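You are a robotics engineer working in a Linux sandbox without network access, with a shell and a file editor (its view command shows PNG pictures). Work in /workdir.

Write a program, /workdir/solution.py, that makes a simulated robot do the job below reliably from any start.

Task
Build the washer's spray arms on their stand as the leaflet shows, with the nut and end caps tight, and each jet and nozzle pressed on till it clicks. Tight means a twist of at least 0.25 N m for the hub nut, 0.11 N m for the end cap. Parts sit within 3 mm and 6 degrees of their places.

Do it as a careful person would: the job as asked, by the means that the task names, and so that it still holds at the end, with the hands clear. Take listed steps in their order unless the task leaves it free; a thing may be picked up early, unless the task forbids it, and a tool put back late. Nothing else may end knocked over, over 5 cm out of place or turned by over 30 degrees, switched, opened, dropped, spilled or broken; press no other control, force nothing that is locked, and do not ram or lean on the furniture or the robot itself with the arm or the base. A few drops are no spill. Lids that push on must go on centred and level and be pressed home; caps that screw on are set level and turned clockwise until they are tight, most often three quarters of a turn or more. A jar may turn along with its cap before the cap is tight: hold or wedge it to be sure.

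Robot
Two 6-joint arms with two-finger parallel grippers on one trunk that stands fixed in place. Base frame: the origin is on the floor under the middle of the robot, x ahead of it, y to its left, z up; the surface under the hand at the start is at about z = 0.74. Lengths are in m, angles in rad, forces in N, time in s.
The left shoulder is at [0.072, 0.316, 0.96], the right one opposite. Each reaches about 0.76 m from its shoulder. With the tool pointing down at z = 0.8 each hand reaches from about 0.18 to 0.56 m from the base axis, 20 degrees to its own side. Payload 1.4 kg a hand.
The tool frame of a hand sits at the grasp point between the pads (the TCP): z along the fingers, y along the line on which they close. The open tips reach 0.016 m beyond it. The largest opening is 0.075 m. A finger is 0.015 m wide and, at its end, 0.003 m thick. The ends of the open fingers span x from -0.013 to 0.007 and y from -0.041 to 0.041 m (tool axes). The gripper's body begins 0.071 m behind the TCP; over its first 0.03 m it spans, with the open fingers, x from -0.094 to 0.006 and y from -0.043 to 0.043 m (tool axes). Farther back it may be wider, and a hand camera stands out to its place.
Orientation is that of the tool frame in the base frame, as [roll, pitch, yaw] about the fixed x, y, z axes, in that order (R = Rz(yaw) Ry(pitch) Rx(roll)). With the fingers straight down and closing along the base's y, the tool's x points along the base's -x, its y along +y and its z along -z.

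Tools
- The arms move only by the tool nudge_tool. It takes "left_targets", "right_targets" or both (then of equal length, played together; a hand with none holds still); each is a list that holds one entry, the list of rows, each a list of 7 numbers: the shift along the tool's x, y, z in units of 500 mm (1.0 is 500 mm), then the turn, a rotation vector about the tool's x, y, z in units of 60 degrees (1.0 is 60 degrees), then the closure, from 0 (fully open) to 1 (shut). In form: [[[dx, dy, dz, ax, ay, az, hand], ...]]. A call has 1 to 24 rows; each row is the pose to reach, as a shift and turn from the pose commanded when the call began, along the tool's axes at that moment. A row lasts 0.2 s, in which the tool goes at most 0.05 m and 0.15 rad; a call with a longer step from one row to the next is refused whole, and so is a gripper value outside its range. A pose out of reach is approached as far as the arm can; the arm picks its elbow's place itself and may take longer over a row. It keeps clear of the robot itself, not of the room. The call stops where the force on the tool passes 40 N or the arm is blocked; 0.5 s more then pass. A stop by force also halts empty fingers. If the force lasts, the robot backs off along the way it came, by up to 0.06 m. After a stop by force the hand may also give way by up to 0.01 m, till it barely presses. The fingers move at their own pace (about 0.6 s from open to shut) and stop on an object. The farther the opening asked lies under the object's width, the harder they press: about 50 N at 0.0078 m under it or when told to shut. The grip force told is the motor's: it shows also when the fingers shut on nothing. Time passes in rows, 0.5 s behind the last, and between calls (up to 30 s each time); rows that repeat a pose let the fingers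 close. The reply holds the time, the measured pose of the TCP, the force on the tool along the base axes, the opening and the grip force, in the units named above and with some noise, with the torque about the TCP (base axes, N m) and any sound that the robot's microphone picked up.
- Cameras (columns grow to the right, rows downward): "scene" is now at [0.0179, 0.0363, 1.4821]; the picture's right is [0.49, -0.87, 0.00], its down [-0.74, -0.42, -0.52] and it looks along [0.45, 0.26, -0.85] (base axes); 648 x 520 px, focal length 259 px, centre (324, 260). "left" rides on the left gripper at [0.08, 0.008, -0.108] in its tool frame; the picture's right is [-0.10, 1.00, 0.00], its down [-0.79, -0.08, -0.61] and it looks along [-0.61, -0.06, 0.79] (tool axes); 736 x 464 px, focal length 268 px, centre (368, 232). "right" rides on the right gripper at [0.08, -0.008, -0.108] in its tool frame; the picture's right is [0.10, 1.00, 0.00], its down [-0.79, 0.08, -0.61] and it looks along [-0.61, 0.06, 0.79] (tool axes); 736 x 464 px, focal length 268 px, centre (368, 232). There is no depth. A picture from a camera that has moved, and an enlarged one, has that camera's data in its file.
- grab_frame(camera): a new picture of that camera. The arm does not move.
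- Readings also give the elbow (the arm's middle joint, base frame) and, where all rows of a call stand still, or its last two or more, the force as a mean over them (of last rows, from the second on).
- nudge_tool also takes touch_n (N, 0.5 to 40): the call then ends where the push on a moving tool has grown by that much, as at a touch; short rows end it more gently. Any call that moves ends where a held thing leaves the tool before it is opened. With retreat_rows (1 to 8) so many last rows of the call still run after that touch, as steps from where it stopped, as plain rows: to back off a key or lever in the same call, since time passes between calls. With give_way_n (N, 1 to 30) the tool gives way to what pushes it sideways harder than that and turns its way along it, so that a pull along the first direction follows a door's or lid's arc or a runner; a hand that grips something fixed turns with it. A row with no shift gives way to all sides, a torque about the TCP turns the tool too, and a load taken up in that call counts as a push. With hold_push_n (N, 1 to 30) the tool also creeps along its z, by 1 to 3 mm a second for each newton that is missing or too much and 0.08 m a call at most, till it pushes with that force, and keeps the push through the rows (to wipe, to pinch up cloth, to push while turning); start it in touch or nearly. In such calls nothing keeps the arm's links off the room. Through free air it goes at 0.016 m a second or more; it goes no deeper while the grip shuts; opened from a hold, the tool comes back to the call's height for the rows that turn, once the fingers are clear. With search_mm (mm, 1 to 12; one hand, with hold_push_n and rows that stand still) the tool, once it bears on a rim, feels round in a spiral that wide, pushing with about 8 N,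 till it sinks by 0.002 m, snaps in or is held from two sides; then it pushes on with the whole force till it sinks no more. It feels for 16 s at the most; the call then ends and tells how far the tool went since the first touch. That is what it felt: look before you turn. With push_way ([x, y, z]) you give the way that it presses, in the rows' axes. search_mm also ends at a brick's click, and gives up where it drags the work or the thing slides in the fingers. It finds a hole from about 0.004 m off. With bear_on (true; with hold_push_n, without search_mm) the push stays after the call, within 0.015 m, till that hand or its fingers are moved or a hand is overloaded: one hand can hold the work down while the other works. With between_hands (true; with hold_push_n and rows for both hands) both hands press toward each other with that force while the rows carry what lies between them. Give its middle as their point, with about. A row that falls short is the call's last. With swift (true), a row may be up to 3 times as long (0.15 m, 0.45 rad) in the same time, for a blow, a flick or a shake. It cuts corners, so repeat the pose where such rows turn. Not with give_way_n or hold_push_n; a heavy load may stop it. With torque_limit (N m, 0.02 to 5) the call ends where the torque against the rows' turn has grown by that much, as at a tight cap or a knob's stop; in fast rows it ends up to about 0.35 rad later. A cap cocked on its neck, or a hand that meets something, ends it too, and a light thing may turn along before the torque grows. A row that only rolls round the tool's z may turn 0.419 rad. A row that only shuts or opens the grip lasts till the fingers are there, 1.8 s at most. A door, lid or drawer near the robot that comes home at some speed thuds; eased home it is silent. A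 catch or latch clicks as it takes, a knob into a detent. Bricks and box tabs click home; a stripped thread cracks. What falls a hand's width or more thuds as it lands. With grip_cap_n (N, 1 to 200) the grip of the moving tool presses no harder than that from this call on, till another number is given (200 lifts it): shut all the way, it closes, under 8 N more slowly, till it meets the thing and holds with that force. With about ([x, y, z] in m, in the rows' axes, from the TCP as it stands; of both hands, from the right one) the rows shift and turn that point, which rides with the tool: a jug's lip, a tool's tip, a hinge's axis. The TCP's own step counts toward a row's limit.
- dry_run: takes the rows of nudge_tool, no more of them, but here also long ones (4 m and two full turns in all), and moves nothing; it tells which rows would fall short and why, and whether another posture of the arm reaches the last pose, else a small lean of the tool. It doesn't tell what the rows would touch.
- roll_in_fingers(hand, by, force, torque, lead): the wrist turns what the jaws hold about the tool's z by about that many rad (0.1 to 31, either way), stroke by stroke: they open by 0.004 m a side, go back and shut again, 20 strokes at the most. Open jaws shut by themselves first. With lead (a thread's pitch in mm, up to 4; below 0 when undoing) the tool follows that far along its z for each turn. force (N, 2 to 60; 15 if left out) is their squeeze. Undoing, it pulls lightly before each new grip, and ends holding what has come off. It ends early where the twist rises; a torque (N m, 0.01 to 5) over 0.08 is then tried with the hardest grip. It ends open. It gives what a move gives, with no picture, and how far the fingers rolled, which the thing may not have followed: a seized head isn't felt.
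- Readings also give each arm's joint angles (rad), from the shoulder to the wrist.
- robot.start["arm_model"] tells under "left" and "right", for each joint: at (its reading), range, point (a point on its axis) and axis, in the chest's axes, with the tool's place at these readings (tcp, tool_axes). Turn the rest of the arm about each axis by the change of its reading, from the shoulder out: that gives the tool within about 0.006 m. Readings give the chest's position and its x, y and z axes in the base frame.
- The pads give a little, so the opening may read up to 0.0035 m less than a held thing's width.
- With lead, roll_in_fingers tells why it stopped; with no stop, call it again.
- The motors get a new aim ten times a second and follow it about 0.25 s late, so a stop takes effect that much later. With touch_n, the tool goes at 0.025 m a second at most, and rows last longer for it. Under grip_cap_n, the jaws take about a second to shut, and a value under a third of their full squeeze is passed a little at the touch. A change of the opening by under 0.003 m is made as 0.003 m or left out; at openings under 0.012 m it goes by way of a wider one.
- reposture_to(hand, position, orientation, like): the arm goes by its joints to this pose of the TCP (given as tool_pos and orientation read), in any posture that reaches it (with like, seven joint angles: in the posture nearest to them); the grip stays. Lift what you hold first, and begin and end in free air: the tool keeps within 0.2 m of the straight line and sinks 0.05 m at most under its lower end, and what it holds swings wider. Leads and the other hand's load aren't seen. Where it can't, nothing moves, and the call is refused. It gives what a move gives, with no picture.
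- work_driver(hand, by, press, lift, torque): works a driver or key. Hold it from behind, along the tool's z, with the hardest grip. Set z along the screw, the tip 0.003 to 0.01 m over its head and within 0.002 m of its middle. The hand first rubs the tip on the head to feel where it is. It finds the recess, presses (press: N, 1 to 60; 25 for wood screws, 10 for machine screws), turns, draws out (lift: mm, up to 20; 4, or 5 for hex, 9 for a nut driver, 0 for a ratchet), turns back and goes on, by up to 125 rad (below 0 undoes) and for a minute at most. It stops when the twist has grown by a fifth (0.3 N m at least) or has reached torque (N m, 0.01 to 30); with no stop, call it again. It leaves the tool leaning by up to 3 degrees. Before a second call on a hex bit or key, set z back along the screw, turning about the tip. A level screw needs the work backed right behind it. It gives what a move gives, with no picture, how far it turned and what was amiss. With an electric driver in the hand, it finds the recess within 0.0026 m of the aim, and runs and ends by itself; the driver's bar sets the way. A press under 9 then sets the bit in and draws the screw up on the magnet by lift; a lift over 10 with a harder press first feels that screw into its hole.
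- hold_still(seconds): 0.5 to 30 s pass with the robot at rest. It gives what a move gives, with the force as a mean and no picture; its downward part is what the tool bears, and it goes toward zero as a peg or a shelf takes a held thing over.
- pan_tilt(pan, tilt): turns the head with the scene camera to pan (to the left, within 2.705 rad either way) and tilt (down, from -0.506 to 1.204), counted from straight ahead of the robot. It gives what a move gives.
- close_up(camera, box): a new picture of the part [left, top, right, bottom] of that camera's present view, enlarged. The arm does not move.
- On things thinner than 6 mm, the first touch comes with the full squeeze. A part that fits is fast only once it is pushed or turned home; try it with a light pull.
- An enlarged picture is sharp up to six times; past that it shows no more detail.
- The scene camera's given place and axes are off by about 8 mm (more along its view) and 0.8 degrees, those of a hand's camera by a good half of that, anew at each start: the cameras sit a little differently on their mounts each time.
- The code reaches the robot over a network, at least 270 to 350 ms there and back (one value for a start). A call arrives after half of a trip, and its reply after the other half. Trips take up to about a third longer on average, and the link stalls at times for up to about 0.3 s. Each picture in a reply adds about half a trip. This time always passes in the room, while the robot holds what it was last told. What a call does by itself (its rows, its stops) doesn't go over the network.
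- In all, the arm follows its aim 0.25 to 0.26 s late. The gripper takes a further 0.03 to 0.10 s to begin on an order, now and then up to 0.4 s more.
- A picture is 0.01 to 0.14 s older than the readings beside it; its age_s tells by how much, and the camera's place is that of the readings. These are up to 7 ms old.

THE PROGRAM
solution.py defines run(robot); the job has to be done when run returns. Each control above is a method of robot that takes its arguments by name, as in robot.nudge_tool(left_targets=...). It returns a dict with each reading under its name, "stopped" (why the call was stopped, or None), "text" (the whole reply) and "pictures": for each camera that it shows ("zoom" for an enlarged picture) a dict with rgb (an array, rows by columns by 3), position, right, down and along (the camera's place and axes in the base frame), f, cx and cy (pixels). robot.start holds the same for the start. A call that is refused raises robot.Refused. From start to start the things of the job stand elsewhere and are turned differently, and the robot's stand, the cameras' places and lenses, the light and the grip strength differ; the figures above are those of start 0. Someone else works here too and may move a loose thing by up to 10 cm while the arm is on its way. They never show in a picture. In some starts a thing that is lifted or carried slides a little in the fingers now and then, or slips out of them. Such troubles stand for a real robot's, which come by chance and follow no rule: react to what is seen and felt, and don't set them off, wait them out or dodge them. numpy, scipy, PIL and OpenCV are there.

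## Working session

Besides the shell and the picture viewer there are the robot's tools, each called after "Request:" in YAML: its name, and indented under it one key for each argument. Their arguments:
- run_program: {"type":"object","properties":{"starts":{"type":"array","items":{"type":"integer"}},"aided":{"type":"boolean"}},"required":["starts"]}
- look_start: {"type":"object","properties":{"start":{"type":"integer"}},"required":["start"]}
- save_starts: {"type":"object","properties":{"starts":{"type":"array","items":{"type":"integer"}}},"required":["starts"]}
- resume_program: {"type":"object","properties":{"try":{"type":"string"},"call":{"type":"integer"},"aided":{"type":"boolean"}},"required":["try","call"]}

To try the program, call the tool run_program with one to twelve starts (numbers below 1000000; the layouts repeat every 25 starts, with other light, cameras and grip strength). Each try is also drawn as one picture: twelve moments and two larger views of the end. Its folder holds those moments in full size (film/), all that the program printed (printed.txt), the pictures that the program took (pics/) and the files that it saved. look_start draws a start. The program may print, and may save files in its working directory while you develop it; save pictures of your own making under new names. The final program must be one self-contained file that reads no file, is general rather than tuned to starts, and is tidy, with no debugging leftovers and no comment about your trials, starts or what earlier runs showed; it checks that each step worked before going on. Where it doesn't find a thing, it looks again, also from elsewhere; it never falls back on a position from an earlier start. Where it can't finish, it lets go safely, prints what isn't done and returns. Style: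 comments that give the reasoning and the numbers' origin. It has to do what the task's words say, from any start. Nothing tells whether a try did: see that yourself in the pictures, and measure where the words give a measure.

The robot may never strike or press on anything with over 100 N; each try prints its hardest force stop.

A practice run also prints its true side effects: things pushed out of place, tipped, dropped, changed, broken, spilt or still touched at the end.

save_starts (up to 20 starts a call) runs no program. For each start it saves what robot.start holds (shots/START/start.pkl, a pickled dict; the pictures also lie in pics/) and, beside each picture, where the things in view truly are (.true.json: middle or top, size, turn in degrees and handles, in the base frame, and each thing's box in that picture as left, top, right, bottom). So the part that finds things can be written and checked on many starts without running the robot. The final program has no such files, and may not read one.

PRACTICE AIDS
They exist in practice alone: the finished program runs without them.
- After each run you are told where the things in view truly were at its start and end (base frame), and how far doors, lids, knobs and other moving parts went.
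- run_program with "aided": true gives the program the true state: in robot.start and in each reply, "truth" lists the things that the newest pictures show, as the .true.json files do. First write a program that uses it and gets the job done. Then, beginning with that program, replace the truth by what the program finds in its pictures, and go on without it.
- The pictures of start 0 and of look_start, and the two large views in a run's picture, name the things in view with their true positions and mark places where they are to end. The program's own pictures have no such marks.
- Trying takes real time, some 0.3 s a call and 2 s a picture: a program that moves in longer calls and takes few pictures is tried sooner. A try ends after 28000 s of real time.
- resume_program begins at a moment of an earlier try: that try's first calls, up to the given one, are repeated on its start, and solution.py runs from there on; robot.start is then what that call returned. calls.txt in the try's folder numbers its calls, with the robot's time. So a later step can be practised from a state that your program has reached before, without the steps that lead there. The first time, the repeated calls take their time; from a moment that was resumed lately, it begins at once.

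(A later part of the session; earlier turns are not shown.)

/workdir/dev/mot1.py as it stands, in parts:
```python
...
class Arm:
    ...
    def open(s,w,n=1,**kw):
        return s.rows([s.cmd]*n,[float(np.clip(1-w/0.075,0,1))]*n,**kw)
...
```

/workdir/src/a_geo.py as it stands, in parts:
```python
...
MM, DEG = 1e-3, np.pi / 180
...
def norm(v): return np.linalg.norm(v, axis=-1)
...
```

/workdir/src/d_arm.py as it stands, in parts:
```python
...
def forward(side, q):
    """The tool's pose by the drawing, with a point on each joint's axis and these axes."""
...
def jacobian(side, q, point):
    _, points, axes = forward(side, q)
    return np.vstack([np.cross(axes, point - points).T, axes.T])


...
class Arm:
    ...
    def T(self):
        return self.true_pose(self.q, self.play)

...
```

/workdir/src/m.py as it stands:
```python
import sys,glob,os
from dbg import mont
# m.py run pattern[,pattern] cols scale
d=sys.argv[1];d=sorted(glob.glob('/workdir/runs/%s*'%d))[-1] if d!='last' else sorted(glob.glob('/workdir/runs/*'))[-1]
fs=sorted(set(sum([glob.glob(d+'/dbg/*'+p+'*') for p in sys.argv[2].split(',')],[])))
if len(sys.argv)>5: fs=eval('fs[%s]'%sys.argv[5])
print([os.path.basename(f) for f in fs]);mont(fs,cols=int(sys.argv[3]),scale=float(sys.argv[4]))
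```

Request:
resume_program:
  try: "009_start1"
  call: 45
  aided: true

```text
start 1: the program ran to its end; ended at 290 s after 99 calls; force stops 0; side effects: wa spacer is still touched; picture: runs/011_start1/film.png
truly, at the start (base frame, m): arm stand middle [0.458, 0.048, 0.802], turned 108.0 degrees; bearing ring middle [0.542, 0.449, 0.752], turned -14.0 degrees; wash arm middle [0.545, 0.29, 0.772], turned 0.0 degrees; arm spacer middle [0.718, -0.311, 0.757], turned 24.0 degrees; rinse arm middle [0.545, -0.17, 0.768], turned 0.0 degrees; thrust washer middle [0.505, -0.3, 0.76], turned -90.0 degrees; hub nut middle [0.38, -0.277, 0.758], turned 39.0 degrees; end cap middle [0.41, 0.42, 0.757], turned -90.0 degrees; end cap middle [0.46, 0.4, 0.757], turned -141.0 degrees; wash jet middle [0.333, 0.431, 0.749], turned 56.0 degrees; wash jet middle [0.47, 0.355, 0.757], turned -90.0 degrees; wash jet middle [0.674, 0.444, 0.757], turned -60.0 degrees; rinse nozzle middle [0.458, -0.324, 0.757], turned -103.0 degrees; rinse nozzle middle [0.507, -0.097, 0.749], turned 66.0 degrees; rinse nozzle middle [0.51, -0.238, 0.757], turned -84.0 degrees; rinse nozzle middle [0.673, -0.251, 0.757], turned -102.0 degrees
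truly, at the end (base frame, m): arm stand middle [0.364, 0.059, 0.802], turned 108.0 degrees; wash arm middle [0.365, 0.06, 0.804], turned -72.0 degrees; arm spacer middle [0.324, -0.56, 0.787], turned -59.0 degrees; rinse arm middle [0.545, -0.17, 0.768], turned 0.0 degrees; thrust washer middle [0.505, -0.3, 0.76], turned -90.0 degrees; hub nut middle [0.38, -0.277, 0.758], turned 39.0 degrees; end cap middle [0.41, 0.42, 0.757], turned -90.0 degrees; end cap middle [0.46, 0.4, 0.757], turned -141.0 degrees; wash jet middle [0.333, 0.431, 0.749], turned 56.0 degrees; wash jet middle [0.47, 0.355, 0.757], turned -90.0 degrees; wash jet middle [0.53, 0.355, 0.757], turned -90.0 degrees; wash jet middle [0.674, 0.444, 0.757], turned -60.0 degrees; rinse nozzle middle [0.458, -0.324, 0.757], turned -103.0 degrees; rinse nozzle middle [0.507, -0.097, 0.749], turned 66.0 degrees; rinse nozzle middle [0.51, -0.238, 0.757], turned -84.0 degrees; rinse nozzle middle [0.673, -0.251, 0.757], turned -102.0 degrees
Traceback (most recent call last):
  File "solution.py", line 1545, in run
    arm,part,give=fetch(job,seat)
                  ~~~~~^^^^^^^^^^
  File "solution.py", line 1535, in fetch
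    pick(arm,b,part,take)
    ~~~~^^^^^^^^^^^^^^^^^
  File "solution.py", line 1303, in pick
    see_grip(arm)
    ~~~~~~~~^^^^^
  File "solution.py", line 1275, in see_grip
    raise Trouble('the %s is no longer in the fingers' % kind.name)
<run_path>.Trouble: the spacer is no longer in the fingers
```

```bash
cd /workdir/runs; d=$(ls -d * | tail -1); echo $d; cat $d/out.txt | sed 's/  */ /g'
```

```text
011_start1
left [[-0.309 -0.9511 0. 0.36 ]
 [ 0.9511 -0.309 0. 0.068 ]
 [ 0. 0. 1. 0.74 ]
 [ 0. 0. 0. 1. ]]
 stand [-1.5 0.4 -0.3 0.1 0.1 0. ] 0.97
 post 0.0179 [-0.1 1.5 -3.1 0.5 0.1 -0.1]
 dragged [18. -4. -0.7 -1.7 -2.5 -0. ] [14.4, -5.1, 5.7] 0.0182
 dragged [15.8 -4.1 -0.8 -1.7 -2.9 -0. ] [16.3, -5.6, 4.2] 0.0185
 dragged [30.6 -9.9 2. -2.6 -6.5 -0.2] [20.6, -7.0, 3.1] 0.0187
 dragged [29.5 -7.8 1.8 -3.2 -6.8 4. ] [21.7, -3.6, 0.4] 0.019
 dragged [10.9 -8.4 -1.8 -1.4 -2.4 0.9] [21.0, -4.5, -1.7] 0.0187
 dragged [-2.6 -2.8 -1. 0.1 0.2 -0.2] [20.8, -5.2, -3.6] 0.0182
 dragged [-4.9 -2.1 -0.9 0.2 0.7 -0.7] [18.2, -7.6, -2.2] 0.0179
 stand [ 2.7 -2.5 0.4 -0. 0.2 0.6] 0.95
=== checkpoint dragged call 62 t 139
 locate bearing ring [(0.98, 0.98, 0), (0.75, 0.83, 10), (0.74, 0.81, 11), (0.68, 0.71, 17)]
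 inspect bearing ring 0.98 [ 3.9 -2.7 -1. ] [-0.0077 -0.0024 1. ] ground 0.7468
 plan bearing ring 4.4 left tilts [15, 15] roomy 1 1 to None
 locate bearing ring [(0.98, 0.98, 1)]
 hover bearing ring 0.98 [ 0.1 2.4 0.1 0.1 -0.1 0.1]
 settle [ 2.2 1.9 2.2 0.2 -0.6 -0. ] [ 0. -0.55 0. 0. 0. 2.11] -> [2.3 0. 1.1]
 settle [ 2.3 0. 1.1 -0.3 -0.6 2. ] [ 0. 0. 0. -0.52 0. -1.16] -> [-0.5 -0.1 0.9]
 shut 0.0507 52.1 [ 0.7 0. -1.7 0.2 -0.2 -0.5]
 grip bearing ring 0.64 0.73 change [ 0.5 -0.2 -0.3 0.1 0.1 0.2] middle [ 1.2 -0.2 13. ] sd [0.2 0.1 0.2 0.2 0.2 0.9] width 0.0507
 seat 0.88 [ 1.3 0.7 -0.2 0.2 0.4 0.1] sd [0.1 0.1 0.2 0.1 0.1 0.1]
 grip bearing ring 0.69 0.97 change [-0.5 -0.1 0.5 -0.3 0.1 0.1] middle [ 0.6 -0.3 13.5] sd [0.2 0.3 0.3 0.2 0.2 0.9] width 0.0507
 settle [ 3.1 -1.9 3.3 -0.5 -0.7 0. ] [ 0. -0.58 0. 0. 1.86 8.51] -> [ 1.3 -2.5 3.7]
 settle [ 1.3 -2.5 3.7 -0.4 -0.2 8.6] [ 0. -0.64 0. 0. 1. 2.91] -> [-1.4 0.1 -3. ]
 settle [-1.4 0.1 -3. 0.5 1. 11.7] [ 0. 0.41 0. 0. 0. -1.04] -> [1.1 0.3 0.9]
 seat 0.88 [-0.3 -1. 0.2 -0.1 -0.1 -0.1] sd [0.1 0.1 0.2 0.1 0.1 0.1]
 settle [ 0.8 -0.7 0.3 0.5 0.1 10.8] [0. 0. 0. 0. 0.53 2.28] -> [-0.2 -1.1 0.4]
 settle [-0.2 -1.1 0.4 0.4 0.4 13.1] [0. 0. 0. 0. 0.49 0.88] -> [0.8 0.1 0.4]
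 settle [ 0.8 0.1 0.4 0.8 0.2 14.1] [0. 0. 0. 0. 0. 0.89] -> [ 0.5 -0.3 0.7]
 lined up [ -0.5 0.3 66.3 -0.7 -0.4 -14.7]
 entered [ 0. 1.4 -1.3 -0.1 0. 0.3] [0.7, 0.4, 3.0]
 laid [-0.6 1.4 0.7 0.3 0.2 0.4] [1.6, -0.1, 5.4]
=== checkpoint bearing ring call 89 t 188
 locate wash arm [(0.74, 0.79, 0), (0.55, 0.48, 17), (0.53, 0.53, 20), (0.5, 0.43, 1)]
 inspect wash arm 0.79 [ 1.4 -3.1 -0.9] [-0.0028 -0.0043 1. ] ground 0.7556
 plan wash arm 3.6 left tilts [10, 10] roomy 1 1 to None
 locate wash arm [(0.8, 0.78, 0)]
 hover wash arm 0.78 [ 0.2 2.4 -1.5 -0.1 -0.2 0.3]
 settle [ 0.2 1.4 0.2 0.1 -0.2 -0.1] [ 0. 0. 0. 0. -0.44 0. ] -> [0.5 0.2 0.5]
 shut 0.0476 51.7 [-0.5 0.4 -1. 0.5 0.3 0.4]
 grip wash arm 0.42 0.71 change [-0.4 -0.3 -0.9 0.4 0.2 -0. ] middle [-1.3 -0.2 9.9] sd [0.5 0.2 0.5 0.6 0.3 0.1] width 0.0476
 seat 1.0 [ 2.1 1.1 -0.5 0. -0.1 0.2] sd [0.4 0.7 0.1 0.3 0.8 0. ]
 grip wash arm 0.47 0.7 change [ 0.4 -0. -0.2 -0.2 0.2 0.1] middle [-0.9 -0.3 9.7] sd [0.2 0.4 0.4 0.3 0.5 0.1] width 0.0476
 settle [ 4.4 -6.6 4.2 -1.2 -1.5 -0.2] [ 0. 0. -1.24 0. 0.67 0. ] -> [-1.7 1. 3.8]
 settle [-1.7 1. 3.8 0.3 -0.6 -0.2] [ 0. 0. 0. 0. 0. -1.16] -> [-1.1 1.9 3.8]
 settle [-1.1 1.9 3.8 0.5 -0.8 -1. ] [ 0. -0.6 0. 0.87 0. 1.12] -> [ 2.5 -2.1 3. ]
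 settle [ 2.5 -2.1 3. -0.3 -1.6 0.1] [ 0. -0.98 0. 0. 0. 0.61] -> [ 2. -1.7 2.4]
 seat 1.0 [-0.3 -0.7 1.4 -0.1 -0.1 -0.2] sd [0.1 0.3 0.1 0.1 0.1 0. ]
 settle [ 1.8 -2.6 2.4 -0.2 -1.5 0.6] [ 0. 0. -0.61 0. 0. -1. ] -> [ 1.1 -1.2 1.1]
 settle [ 1.1 -1.2 1.1 0.1 -1.5 -0.1] [ 0. -0.47 0. 0. 0. 0.26] -> [ 0.1 -0.5 -1.9]
 lined up [-0.1 0.5 59.9 -0.4 1. -0. ]
 entered [-1.5 0.6 -5.7 -0. 0.7 0.1] [1.2, 1.0, 1.1]
 laid [-1.5 0.7 0.1 0.3 0.2 -0. ] [1.4, -1.3, 4.9]
=== checkpoint wash arm call 116 t 233
 locate spacer [(0.97, 0.94, 1), (0.63, 0.31, 55), (0.56, 0.59, 25), (0.55, 0.45, 94)]
 inspect spacer 0.94 [ 0.7 -4.2 1.8] [-0.0196 0.0079 0.9998] ground 0.7494
 plan spacer 7.3 right tilts [51, 50] roomy 1 1 to (array([ 0.32, -0.56, 0.74]), array([0., 0., 1.]))
 locate spacer [(0.96, 0.96, 1)]
 hover spacer 0.96 [-0.8 1.2 1. -0. 0. -0.3]
 settle [ 1.3 0.7 -0.6 0. -0.2 0. ] [0. 0. 0. 0. 0. 0.74] -> [-0.2 -0.5 -1.3]
 shut 0.045 52.1 [-0. 0.8 0.6 0.5 -0.3 -0.5]
 grip spacer 0.92 0.93 change [-2.3 -0.2 -0.4 0.3 0.1 0.2] middle [ 1.4 -0.2 12.8] sd [0.2 0.1 0. 0.1 0.1 1.5] width 0.0447
 grip spacer 0.92 0.96 change [ 1.5 -0.2 -0.4 0.2 -0.1 0.3] middle [ 2.9 -0.3 12.4] sd [0.1 0.2 0. 0.1 0.1 1.5] width 0.0447
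 put [ 1.1 -4.9 5.4 -1.5 -0.5 -0.7]
 locate spacer [(0.94, 0.93, 1), (0.91, 0.91, 21), (0.79, 0.85, 23), (0.75, 0.9, 21)]
 inspect spacer 0.93 [ 2. -4.6 2. ] [0.0032 0.0089 1. ] ground 0.7418
 plan spacer 3.7 right tilts [10, 10] roomy 1 1 to None
 locate spacer [(0.89, 0.9, 2)]
 hover spacer 0.9 [-0.2 -0.5 1.2 -0.9 -0.9 -0. ]
 settle [ 2.1 -2. 0.9 -0.4 -0.2 0.2] [ 1.37 0. 0. 0. -2.65 -17.98] -> [-3.5 2. 1.7]
 settle [ -3.5 2. 1.7 1.2 0.2 -18.6] [ 0. 0. 0. 0. 3.33 10.01] -> [ 0.5 -0.2 1.6]
 shut 0.045 52.0 [ 0.5 2.3 -2.5 -1.1 1.3 8.6]
 grip spacer 0.4 0.22 change [-2.2 0.5 -3.7 0.2 1.7 -0.1] middle [-3.5 0.5 6.6] sd [0.3 0.3 0.4 0.5 0.3 1.4] width 0.045
Traceback (most recent call last):
 File "solution.py", line 1545, in run
 arm,part,give=fetch(job,seat)
 ~~~~~^^^^^^^^^^
 File "solution.py", line 1535, in fetch
 pick(arm,b,part,take)
 ~~~~^^^^^^^^^^^^^^^^^
 File "solution.py", line 1303, in pick
 see_grip(arm)
 ~~~~~~~~^^^^^
 File "solution.py", line 1275, in see_grip
 raise Trouble('the %s is no longer in the fingers' % kind.name)
<run_path>.Trouble: the spacer is no longer in the fingers
```

```bash
cd /workdir/src; python m.py 011 grip,seat 3 .8
```

```text
['0073_007_grip_bearing_ring_0.64.jpg', '0076_009_seat_0.88.jpg', '0076_011_seat_0.88.jpg', '0076_013_grip_bearing_ring_0.69.jpg', '0082_015_seat_0.88.jpg', '0082_017_seat_0.88.jpg', '0099_023_grip_wash_arm_0.42.jpg', '0102_025_seat_1.00.jpg', '0102_027_seat_1.00.jpg', '0103_029_grip_wash_arm_0.47.jpg', '0110_031_seat_1.00.jpg', '0110_033_seat_1.00.jpg', '0128_039_grip_spacer_0.92.jpg', '0130_041_grip_spacer_0.92.jpg', '0144_047_grip_spacer_0.40.jpg']
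```

View /workdir/pics/a.png

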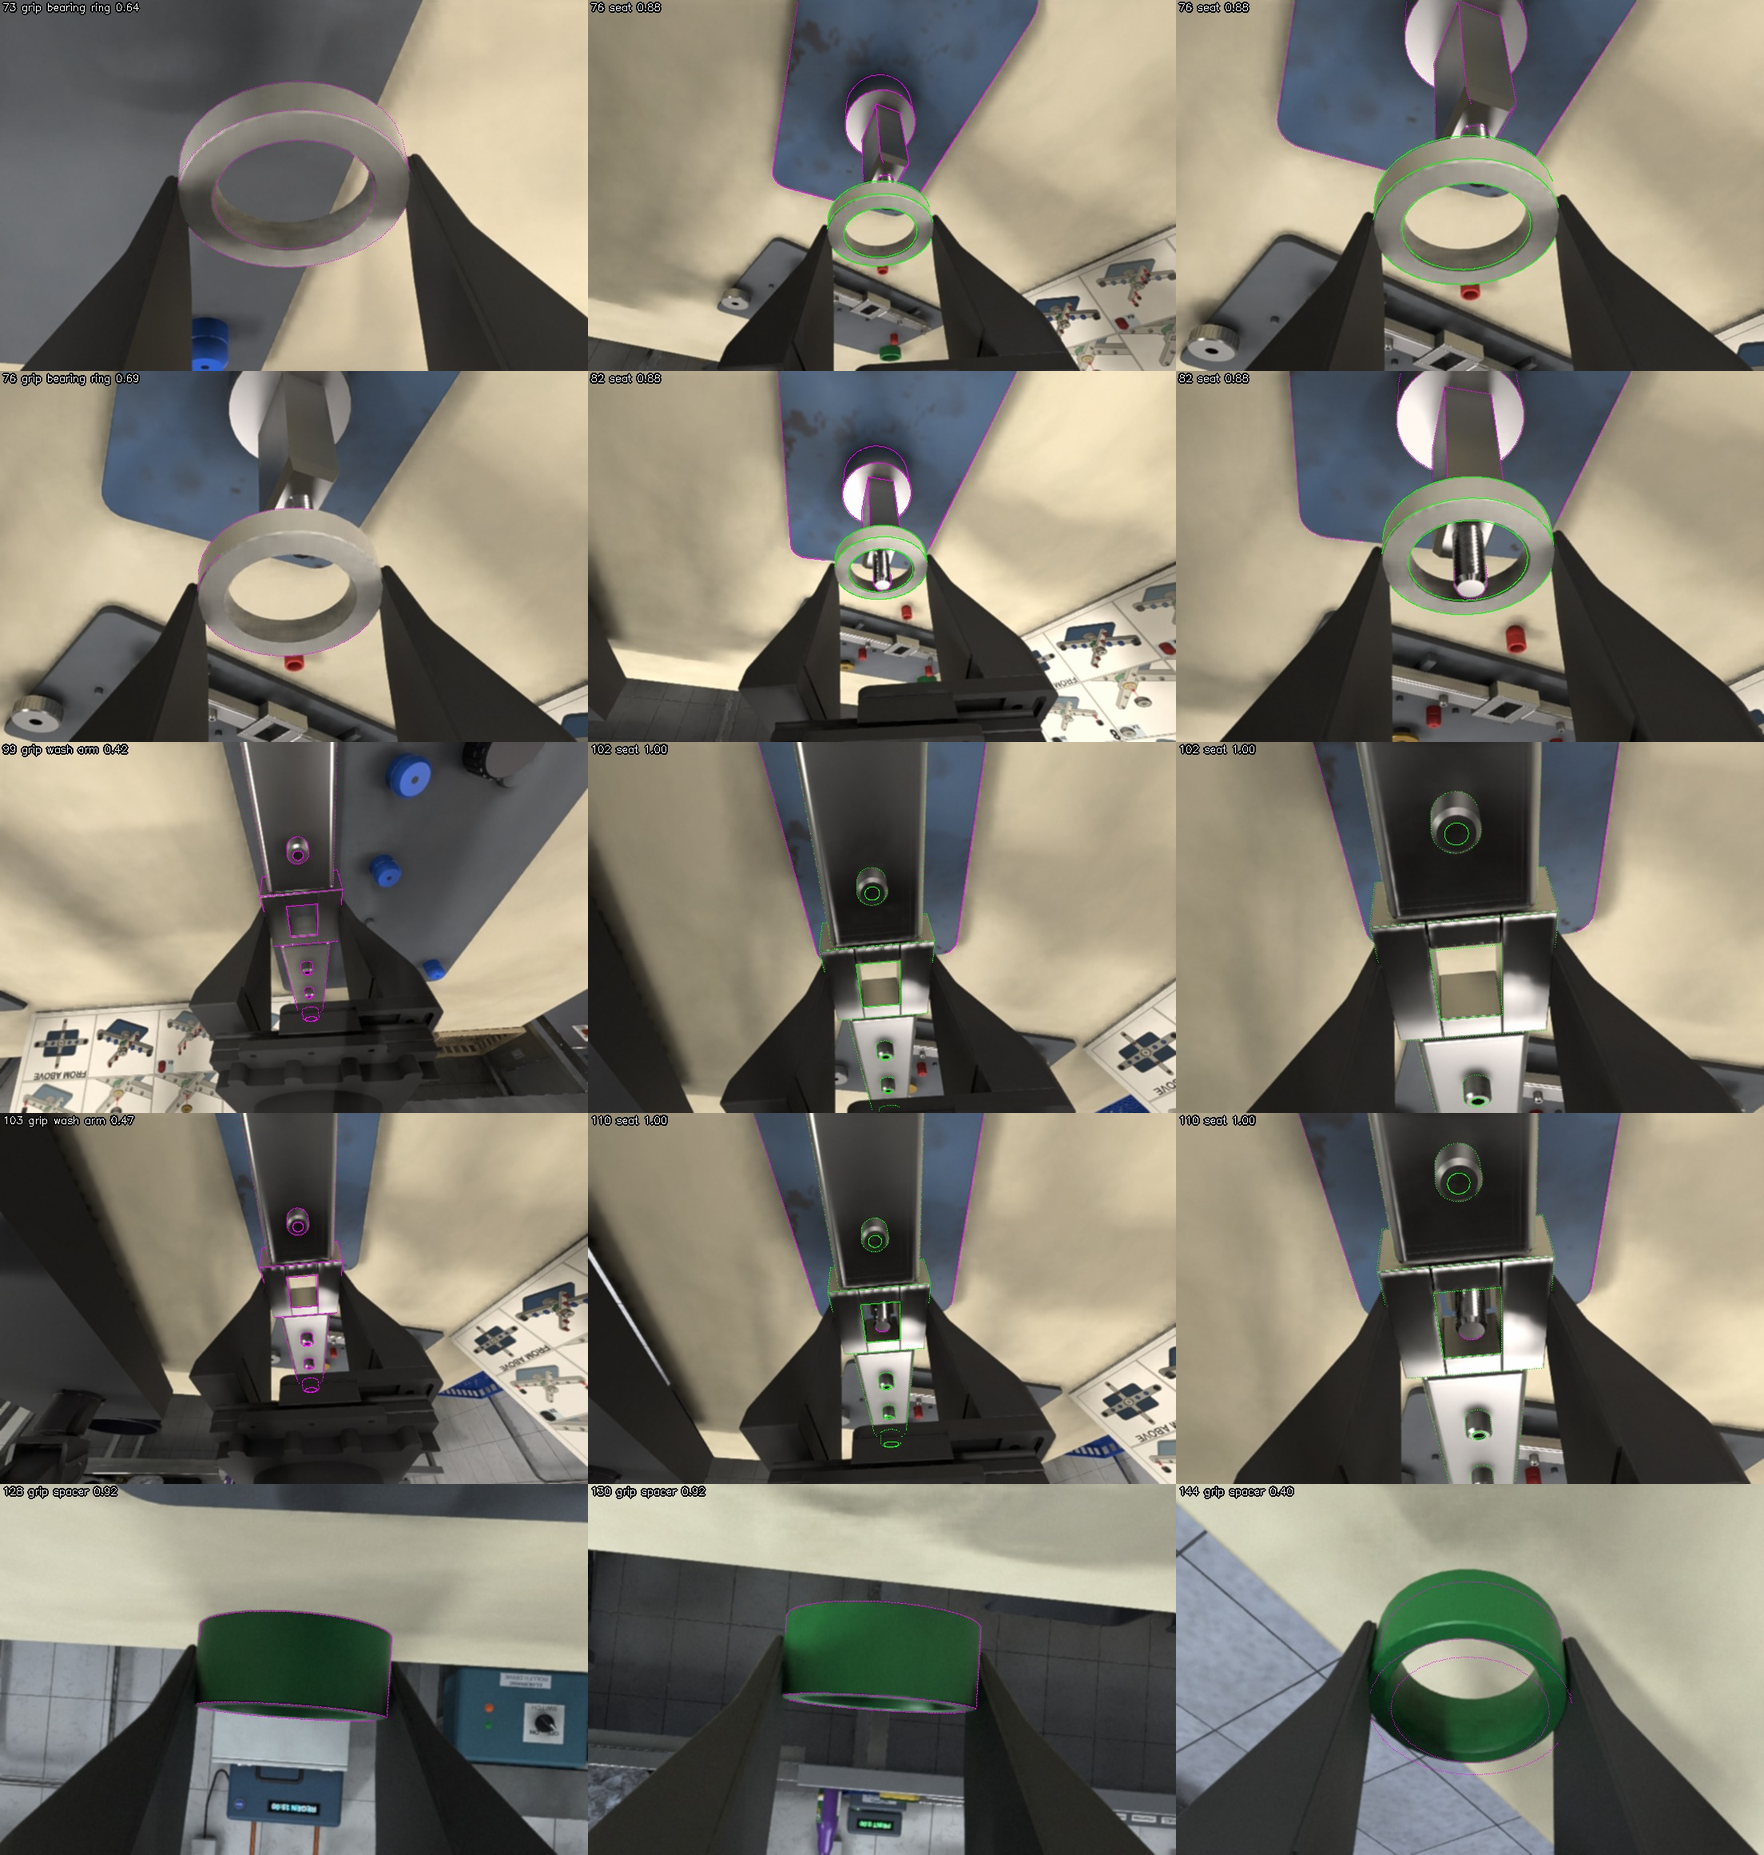

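View /workdir/runs/011_start1/film.png

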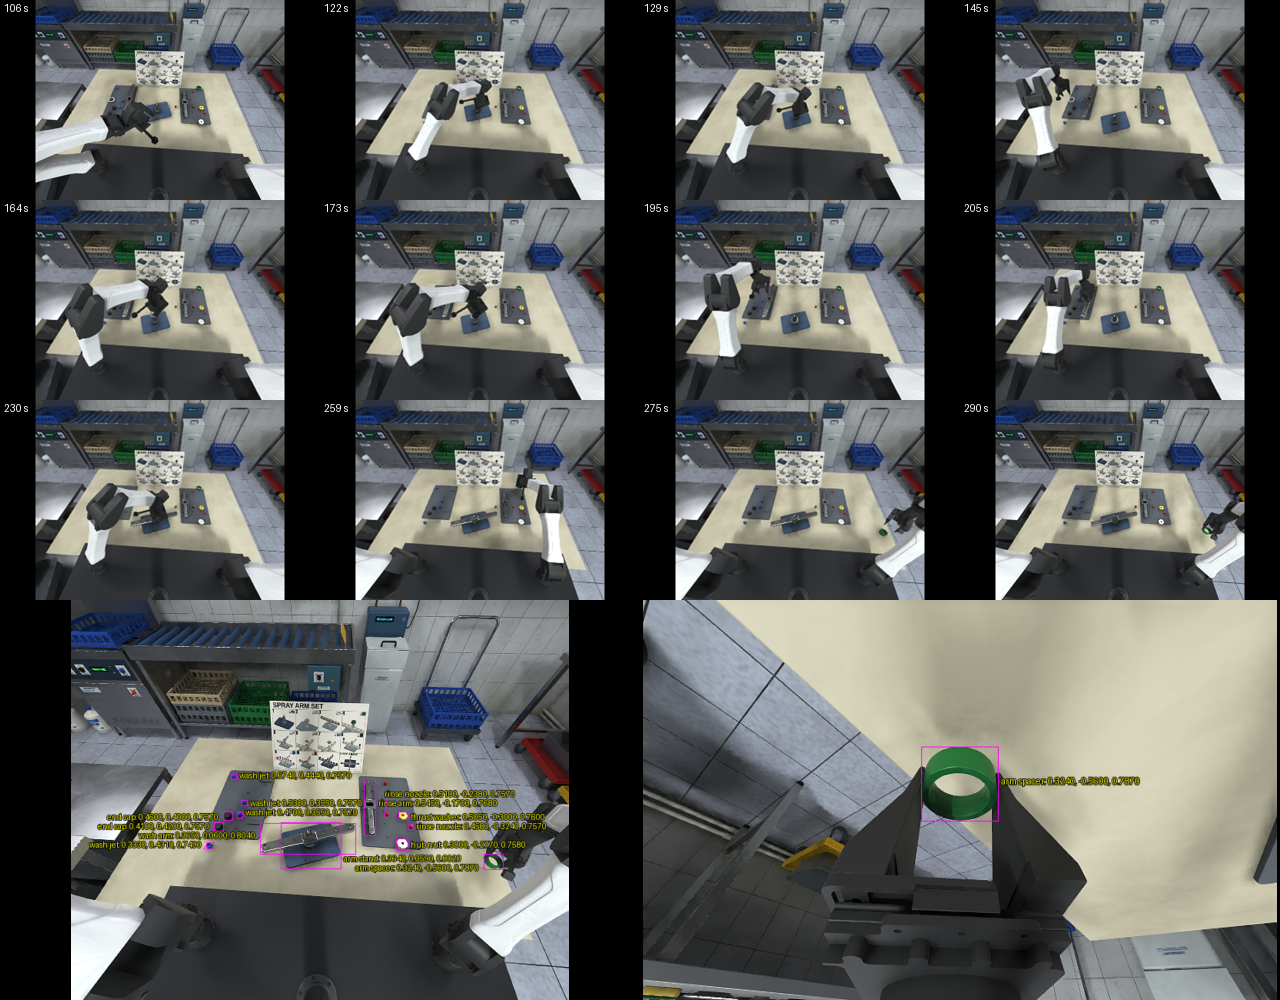

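```bash
cd /workdir/src; cat > t7.py <<'E'
from dbg import *
from d_arm import *
# stiffness: Jt wrench vs lag, from follow records
L=pickle.load(open('../runs/009_start1/log.pkl','rb'));TR=pickle.load(open('../runs/009_start1/trails.pkl','rb'))
rows=[]
for run in('009','010','011'):
    d=glob.glob('../runs/%s*'%run)[0];L=pickle.load(open(d+'/log.pkl','rb'));TR=pickle.load(open(d+'/trails.pkl','rb'))
    for side,before,at,lead,q,n,path,held in TR:
        h='left' if side>0 else 'right';T=forward(side,q)[0]
        for _,name,kw,r in L:
            if h+'_tool_pos' in r and norm(r[h+'_tool_pos']-T[:3,3])<1e-6 and name=='nudge_tool':
                rows.append((at+lead-q,jacobian(side,q,T[:3,3]).T@np.r_[r[h+'_force'],r[h+'_torque']]));
                if held: print(held,((q-at)/DEG).round(1),r[h+'_force'],r[h+'_torque'])
                break
A=np.array(rows)
for j in range(6):
    x,y=A[:,0,j],A[:,1,j];print(j,np.polyfit(x,y,1).round(2),np.corrcoef(x,y)[0,1].round(2),'big',(x[np.abs(x).argmax()]/DEG).round(1),y[np.abs(x).argmax()].round(2))
E
python t7.py; ls ../runs/011_start1 ../runs/011_start1/film
```

```text
bearing ring [ 0.   0.3  0.5 -0.2  0.2  0. ] [0.6, 0.2, -4.3] [0.11, -0.09, -0.02]
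bearing ring [-0.3  0.3  0.2  0.5  0.4  0.2] [0.9, -1.1, 2.4] [0.11, 0.12, 0.08]
bearing ring [-0.1  0.3  0.3  0.3  0.  -0.1] [-0.2, -0.8, 3.4] [0.13, 0.08, 0.06]
bearing ring [ 0.2  0.6  0.2 -0.2  0.1  0.1] [5.0, -4.1, 0.4] [0.14, 0.04, 0.09]
bearing ring [-0.  -0.4 -0.  -0.2 -0.2  0.1] [6.2, -5.4, -0.2] [0.11, 0.07, 0.05]
bearing ring [ 0.   0.1  0.2 -0.1  0.3  0.1] [-1.5, 0.0, 2.7] [0.1, 0.02, -0.05]
bearing ring [ 0.   0.   0.  -0.  -0.2  0.1] [-1.9, 0.1, 1.6] [0.1, 0.04, 0.07]
bearing ring [-0.   0.   0.   0.   0.2 -0. ] [-1.1, 0.2, 2.6] [0.11, 0.07, 0.09]
bearing ring [-0.  -0.   0.1 -0.1 -0.  -0.2] [-0.4, 0.2, 1.1] [0.07, 0.05, 0.1]
bearing ring [ 0.  -0.1  0.5 -0.4  0.1 -0.1] [0.7, 0.4, 3.0] [0.04, 0.14, -0.09]
bearing ring [ 0.  -0.1 -0.1  0.5 -0.3 -0.3] [1.6, -0.1, 5.4] [0.04, 0.03, -0.04]
wash arm [ 0.   1.8  0.6 -0.  -0.1 -0. ] [-0.2, -0.9, -7.3] [-0.05, -0.13, -0.07]
wash arm [-0.1  1.   0.7 -0.2  0.5  0.2] [0.6, -0.5, -0.6] [0.15, 0.09, 0.05]
wash arm [ 0.3  0.6  0.2  1.2 -0.   0. ] [-0.5, -0.4, 4.7] [-0.07, 0.07, -0.1]
wash arm [ 0.   0.4  0.5 -1.3 -0.1 -0.1] [-7.0, 5.0, -3.1] [0.16, 0.03, -0.03]
wash arm [-0.  -0.   0.  -0.1  0.2  0.3] [-6.4, 3.9, -3.9] [0.16, 0.04, -0.03]
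wash arm [ 0.   0.6 -0.1  0.5 -0.   0.1] [-2.6, 1.9, -6.9] [-0.03, -0.2, 0.06]
wash arm [ 0.1  0.9  0.  -0.   0.3 -0. ] [0.6, -2.0, -7.0] [-0.01, -0.08, 0.07]
wash arm [-0.   0.   0.3  0.   0.   0.2] [0.0, 0.2, -7.8] [-0.01, -0.16, -0.06]
wash arm [-0.1  0.  -0.  -0.  -0.1 -0.2] [0.8, -0.7, -6.8] [-0.1, -0.08, 0.04]
wash arm [ 0.1  0.6  0.4 -0.5  0.5 -0.1] [1.2, 1.0, 1.1] [0.07, 0.12, -0.1]
wash arm [-0.2  0.  -0.   0.4 -0.2 -0.2] [1.4, -1.3, 4.9] [0.14, 0.13, -0.05]
spacer [ 0.1  1.2 -1.4  1.4  0.   0.1] [0.1, -0.6, -4.2] [-0.08, -0.07, -0.05]
spacer [-0.   0.6  0.6 -0.8 -0.3 -0.2] [5.2, -1.2, -3.8] [0.15, 0.14, 0.1]
spacer [-0.1 -0.4  0.1 -0.8  1.2  0. ] [-2.4, 1.4, 6.9] [0.2, 0.02, 0.11]
spacer [ 0.1  0.2  0.2 -0.1  0.4  0.1] [-0.1, -0.9, -3.4] [0.0, -0.11, 0.08]
0 [-37.11  -0.08] -0.67 big 1.1 -0.75
1 [-15.73  -0.03] -0.31 big -3.4 3.21
2 [-87.3    0.31] -0.84 big 2.7 -4.73
3 [7.64 0.25] 0.14 big 8.8 -3.2
4 [-3.3   0.05] -0.27 big 6.3 -1.14
5 [-6.67  0.01] -0.54 big -5.3 0.73
../runs/011_start1:
calls.txt
ck
dbg
film
film.png
log.pkl
out.txt
pics
printed.txt
solution.py
trails.pkl
views

../runs/011_start1/film:
00_106s.png
01_122s.png
02_129s.png
03_145s.png
04_164s.png
05_173s.png
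06_195s.png
07_205s.png
08_230s.png
09_259s.png
10_275s.png
11_290s.png
```

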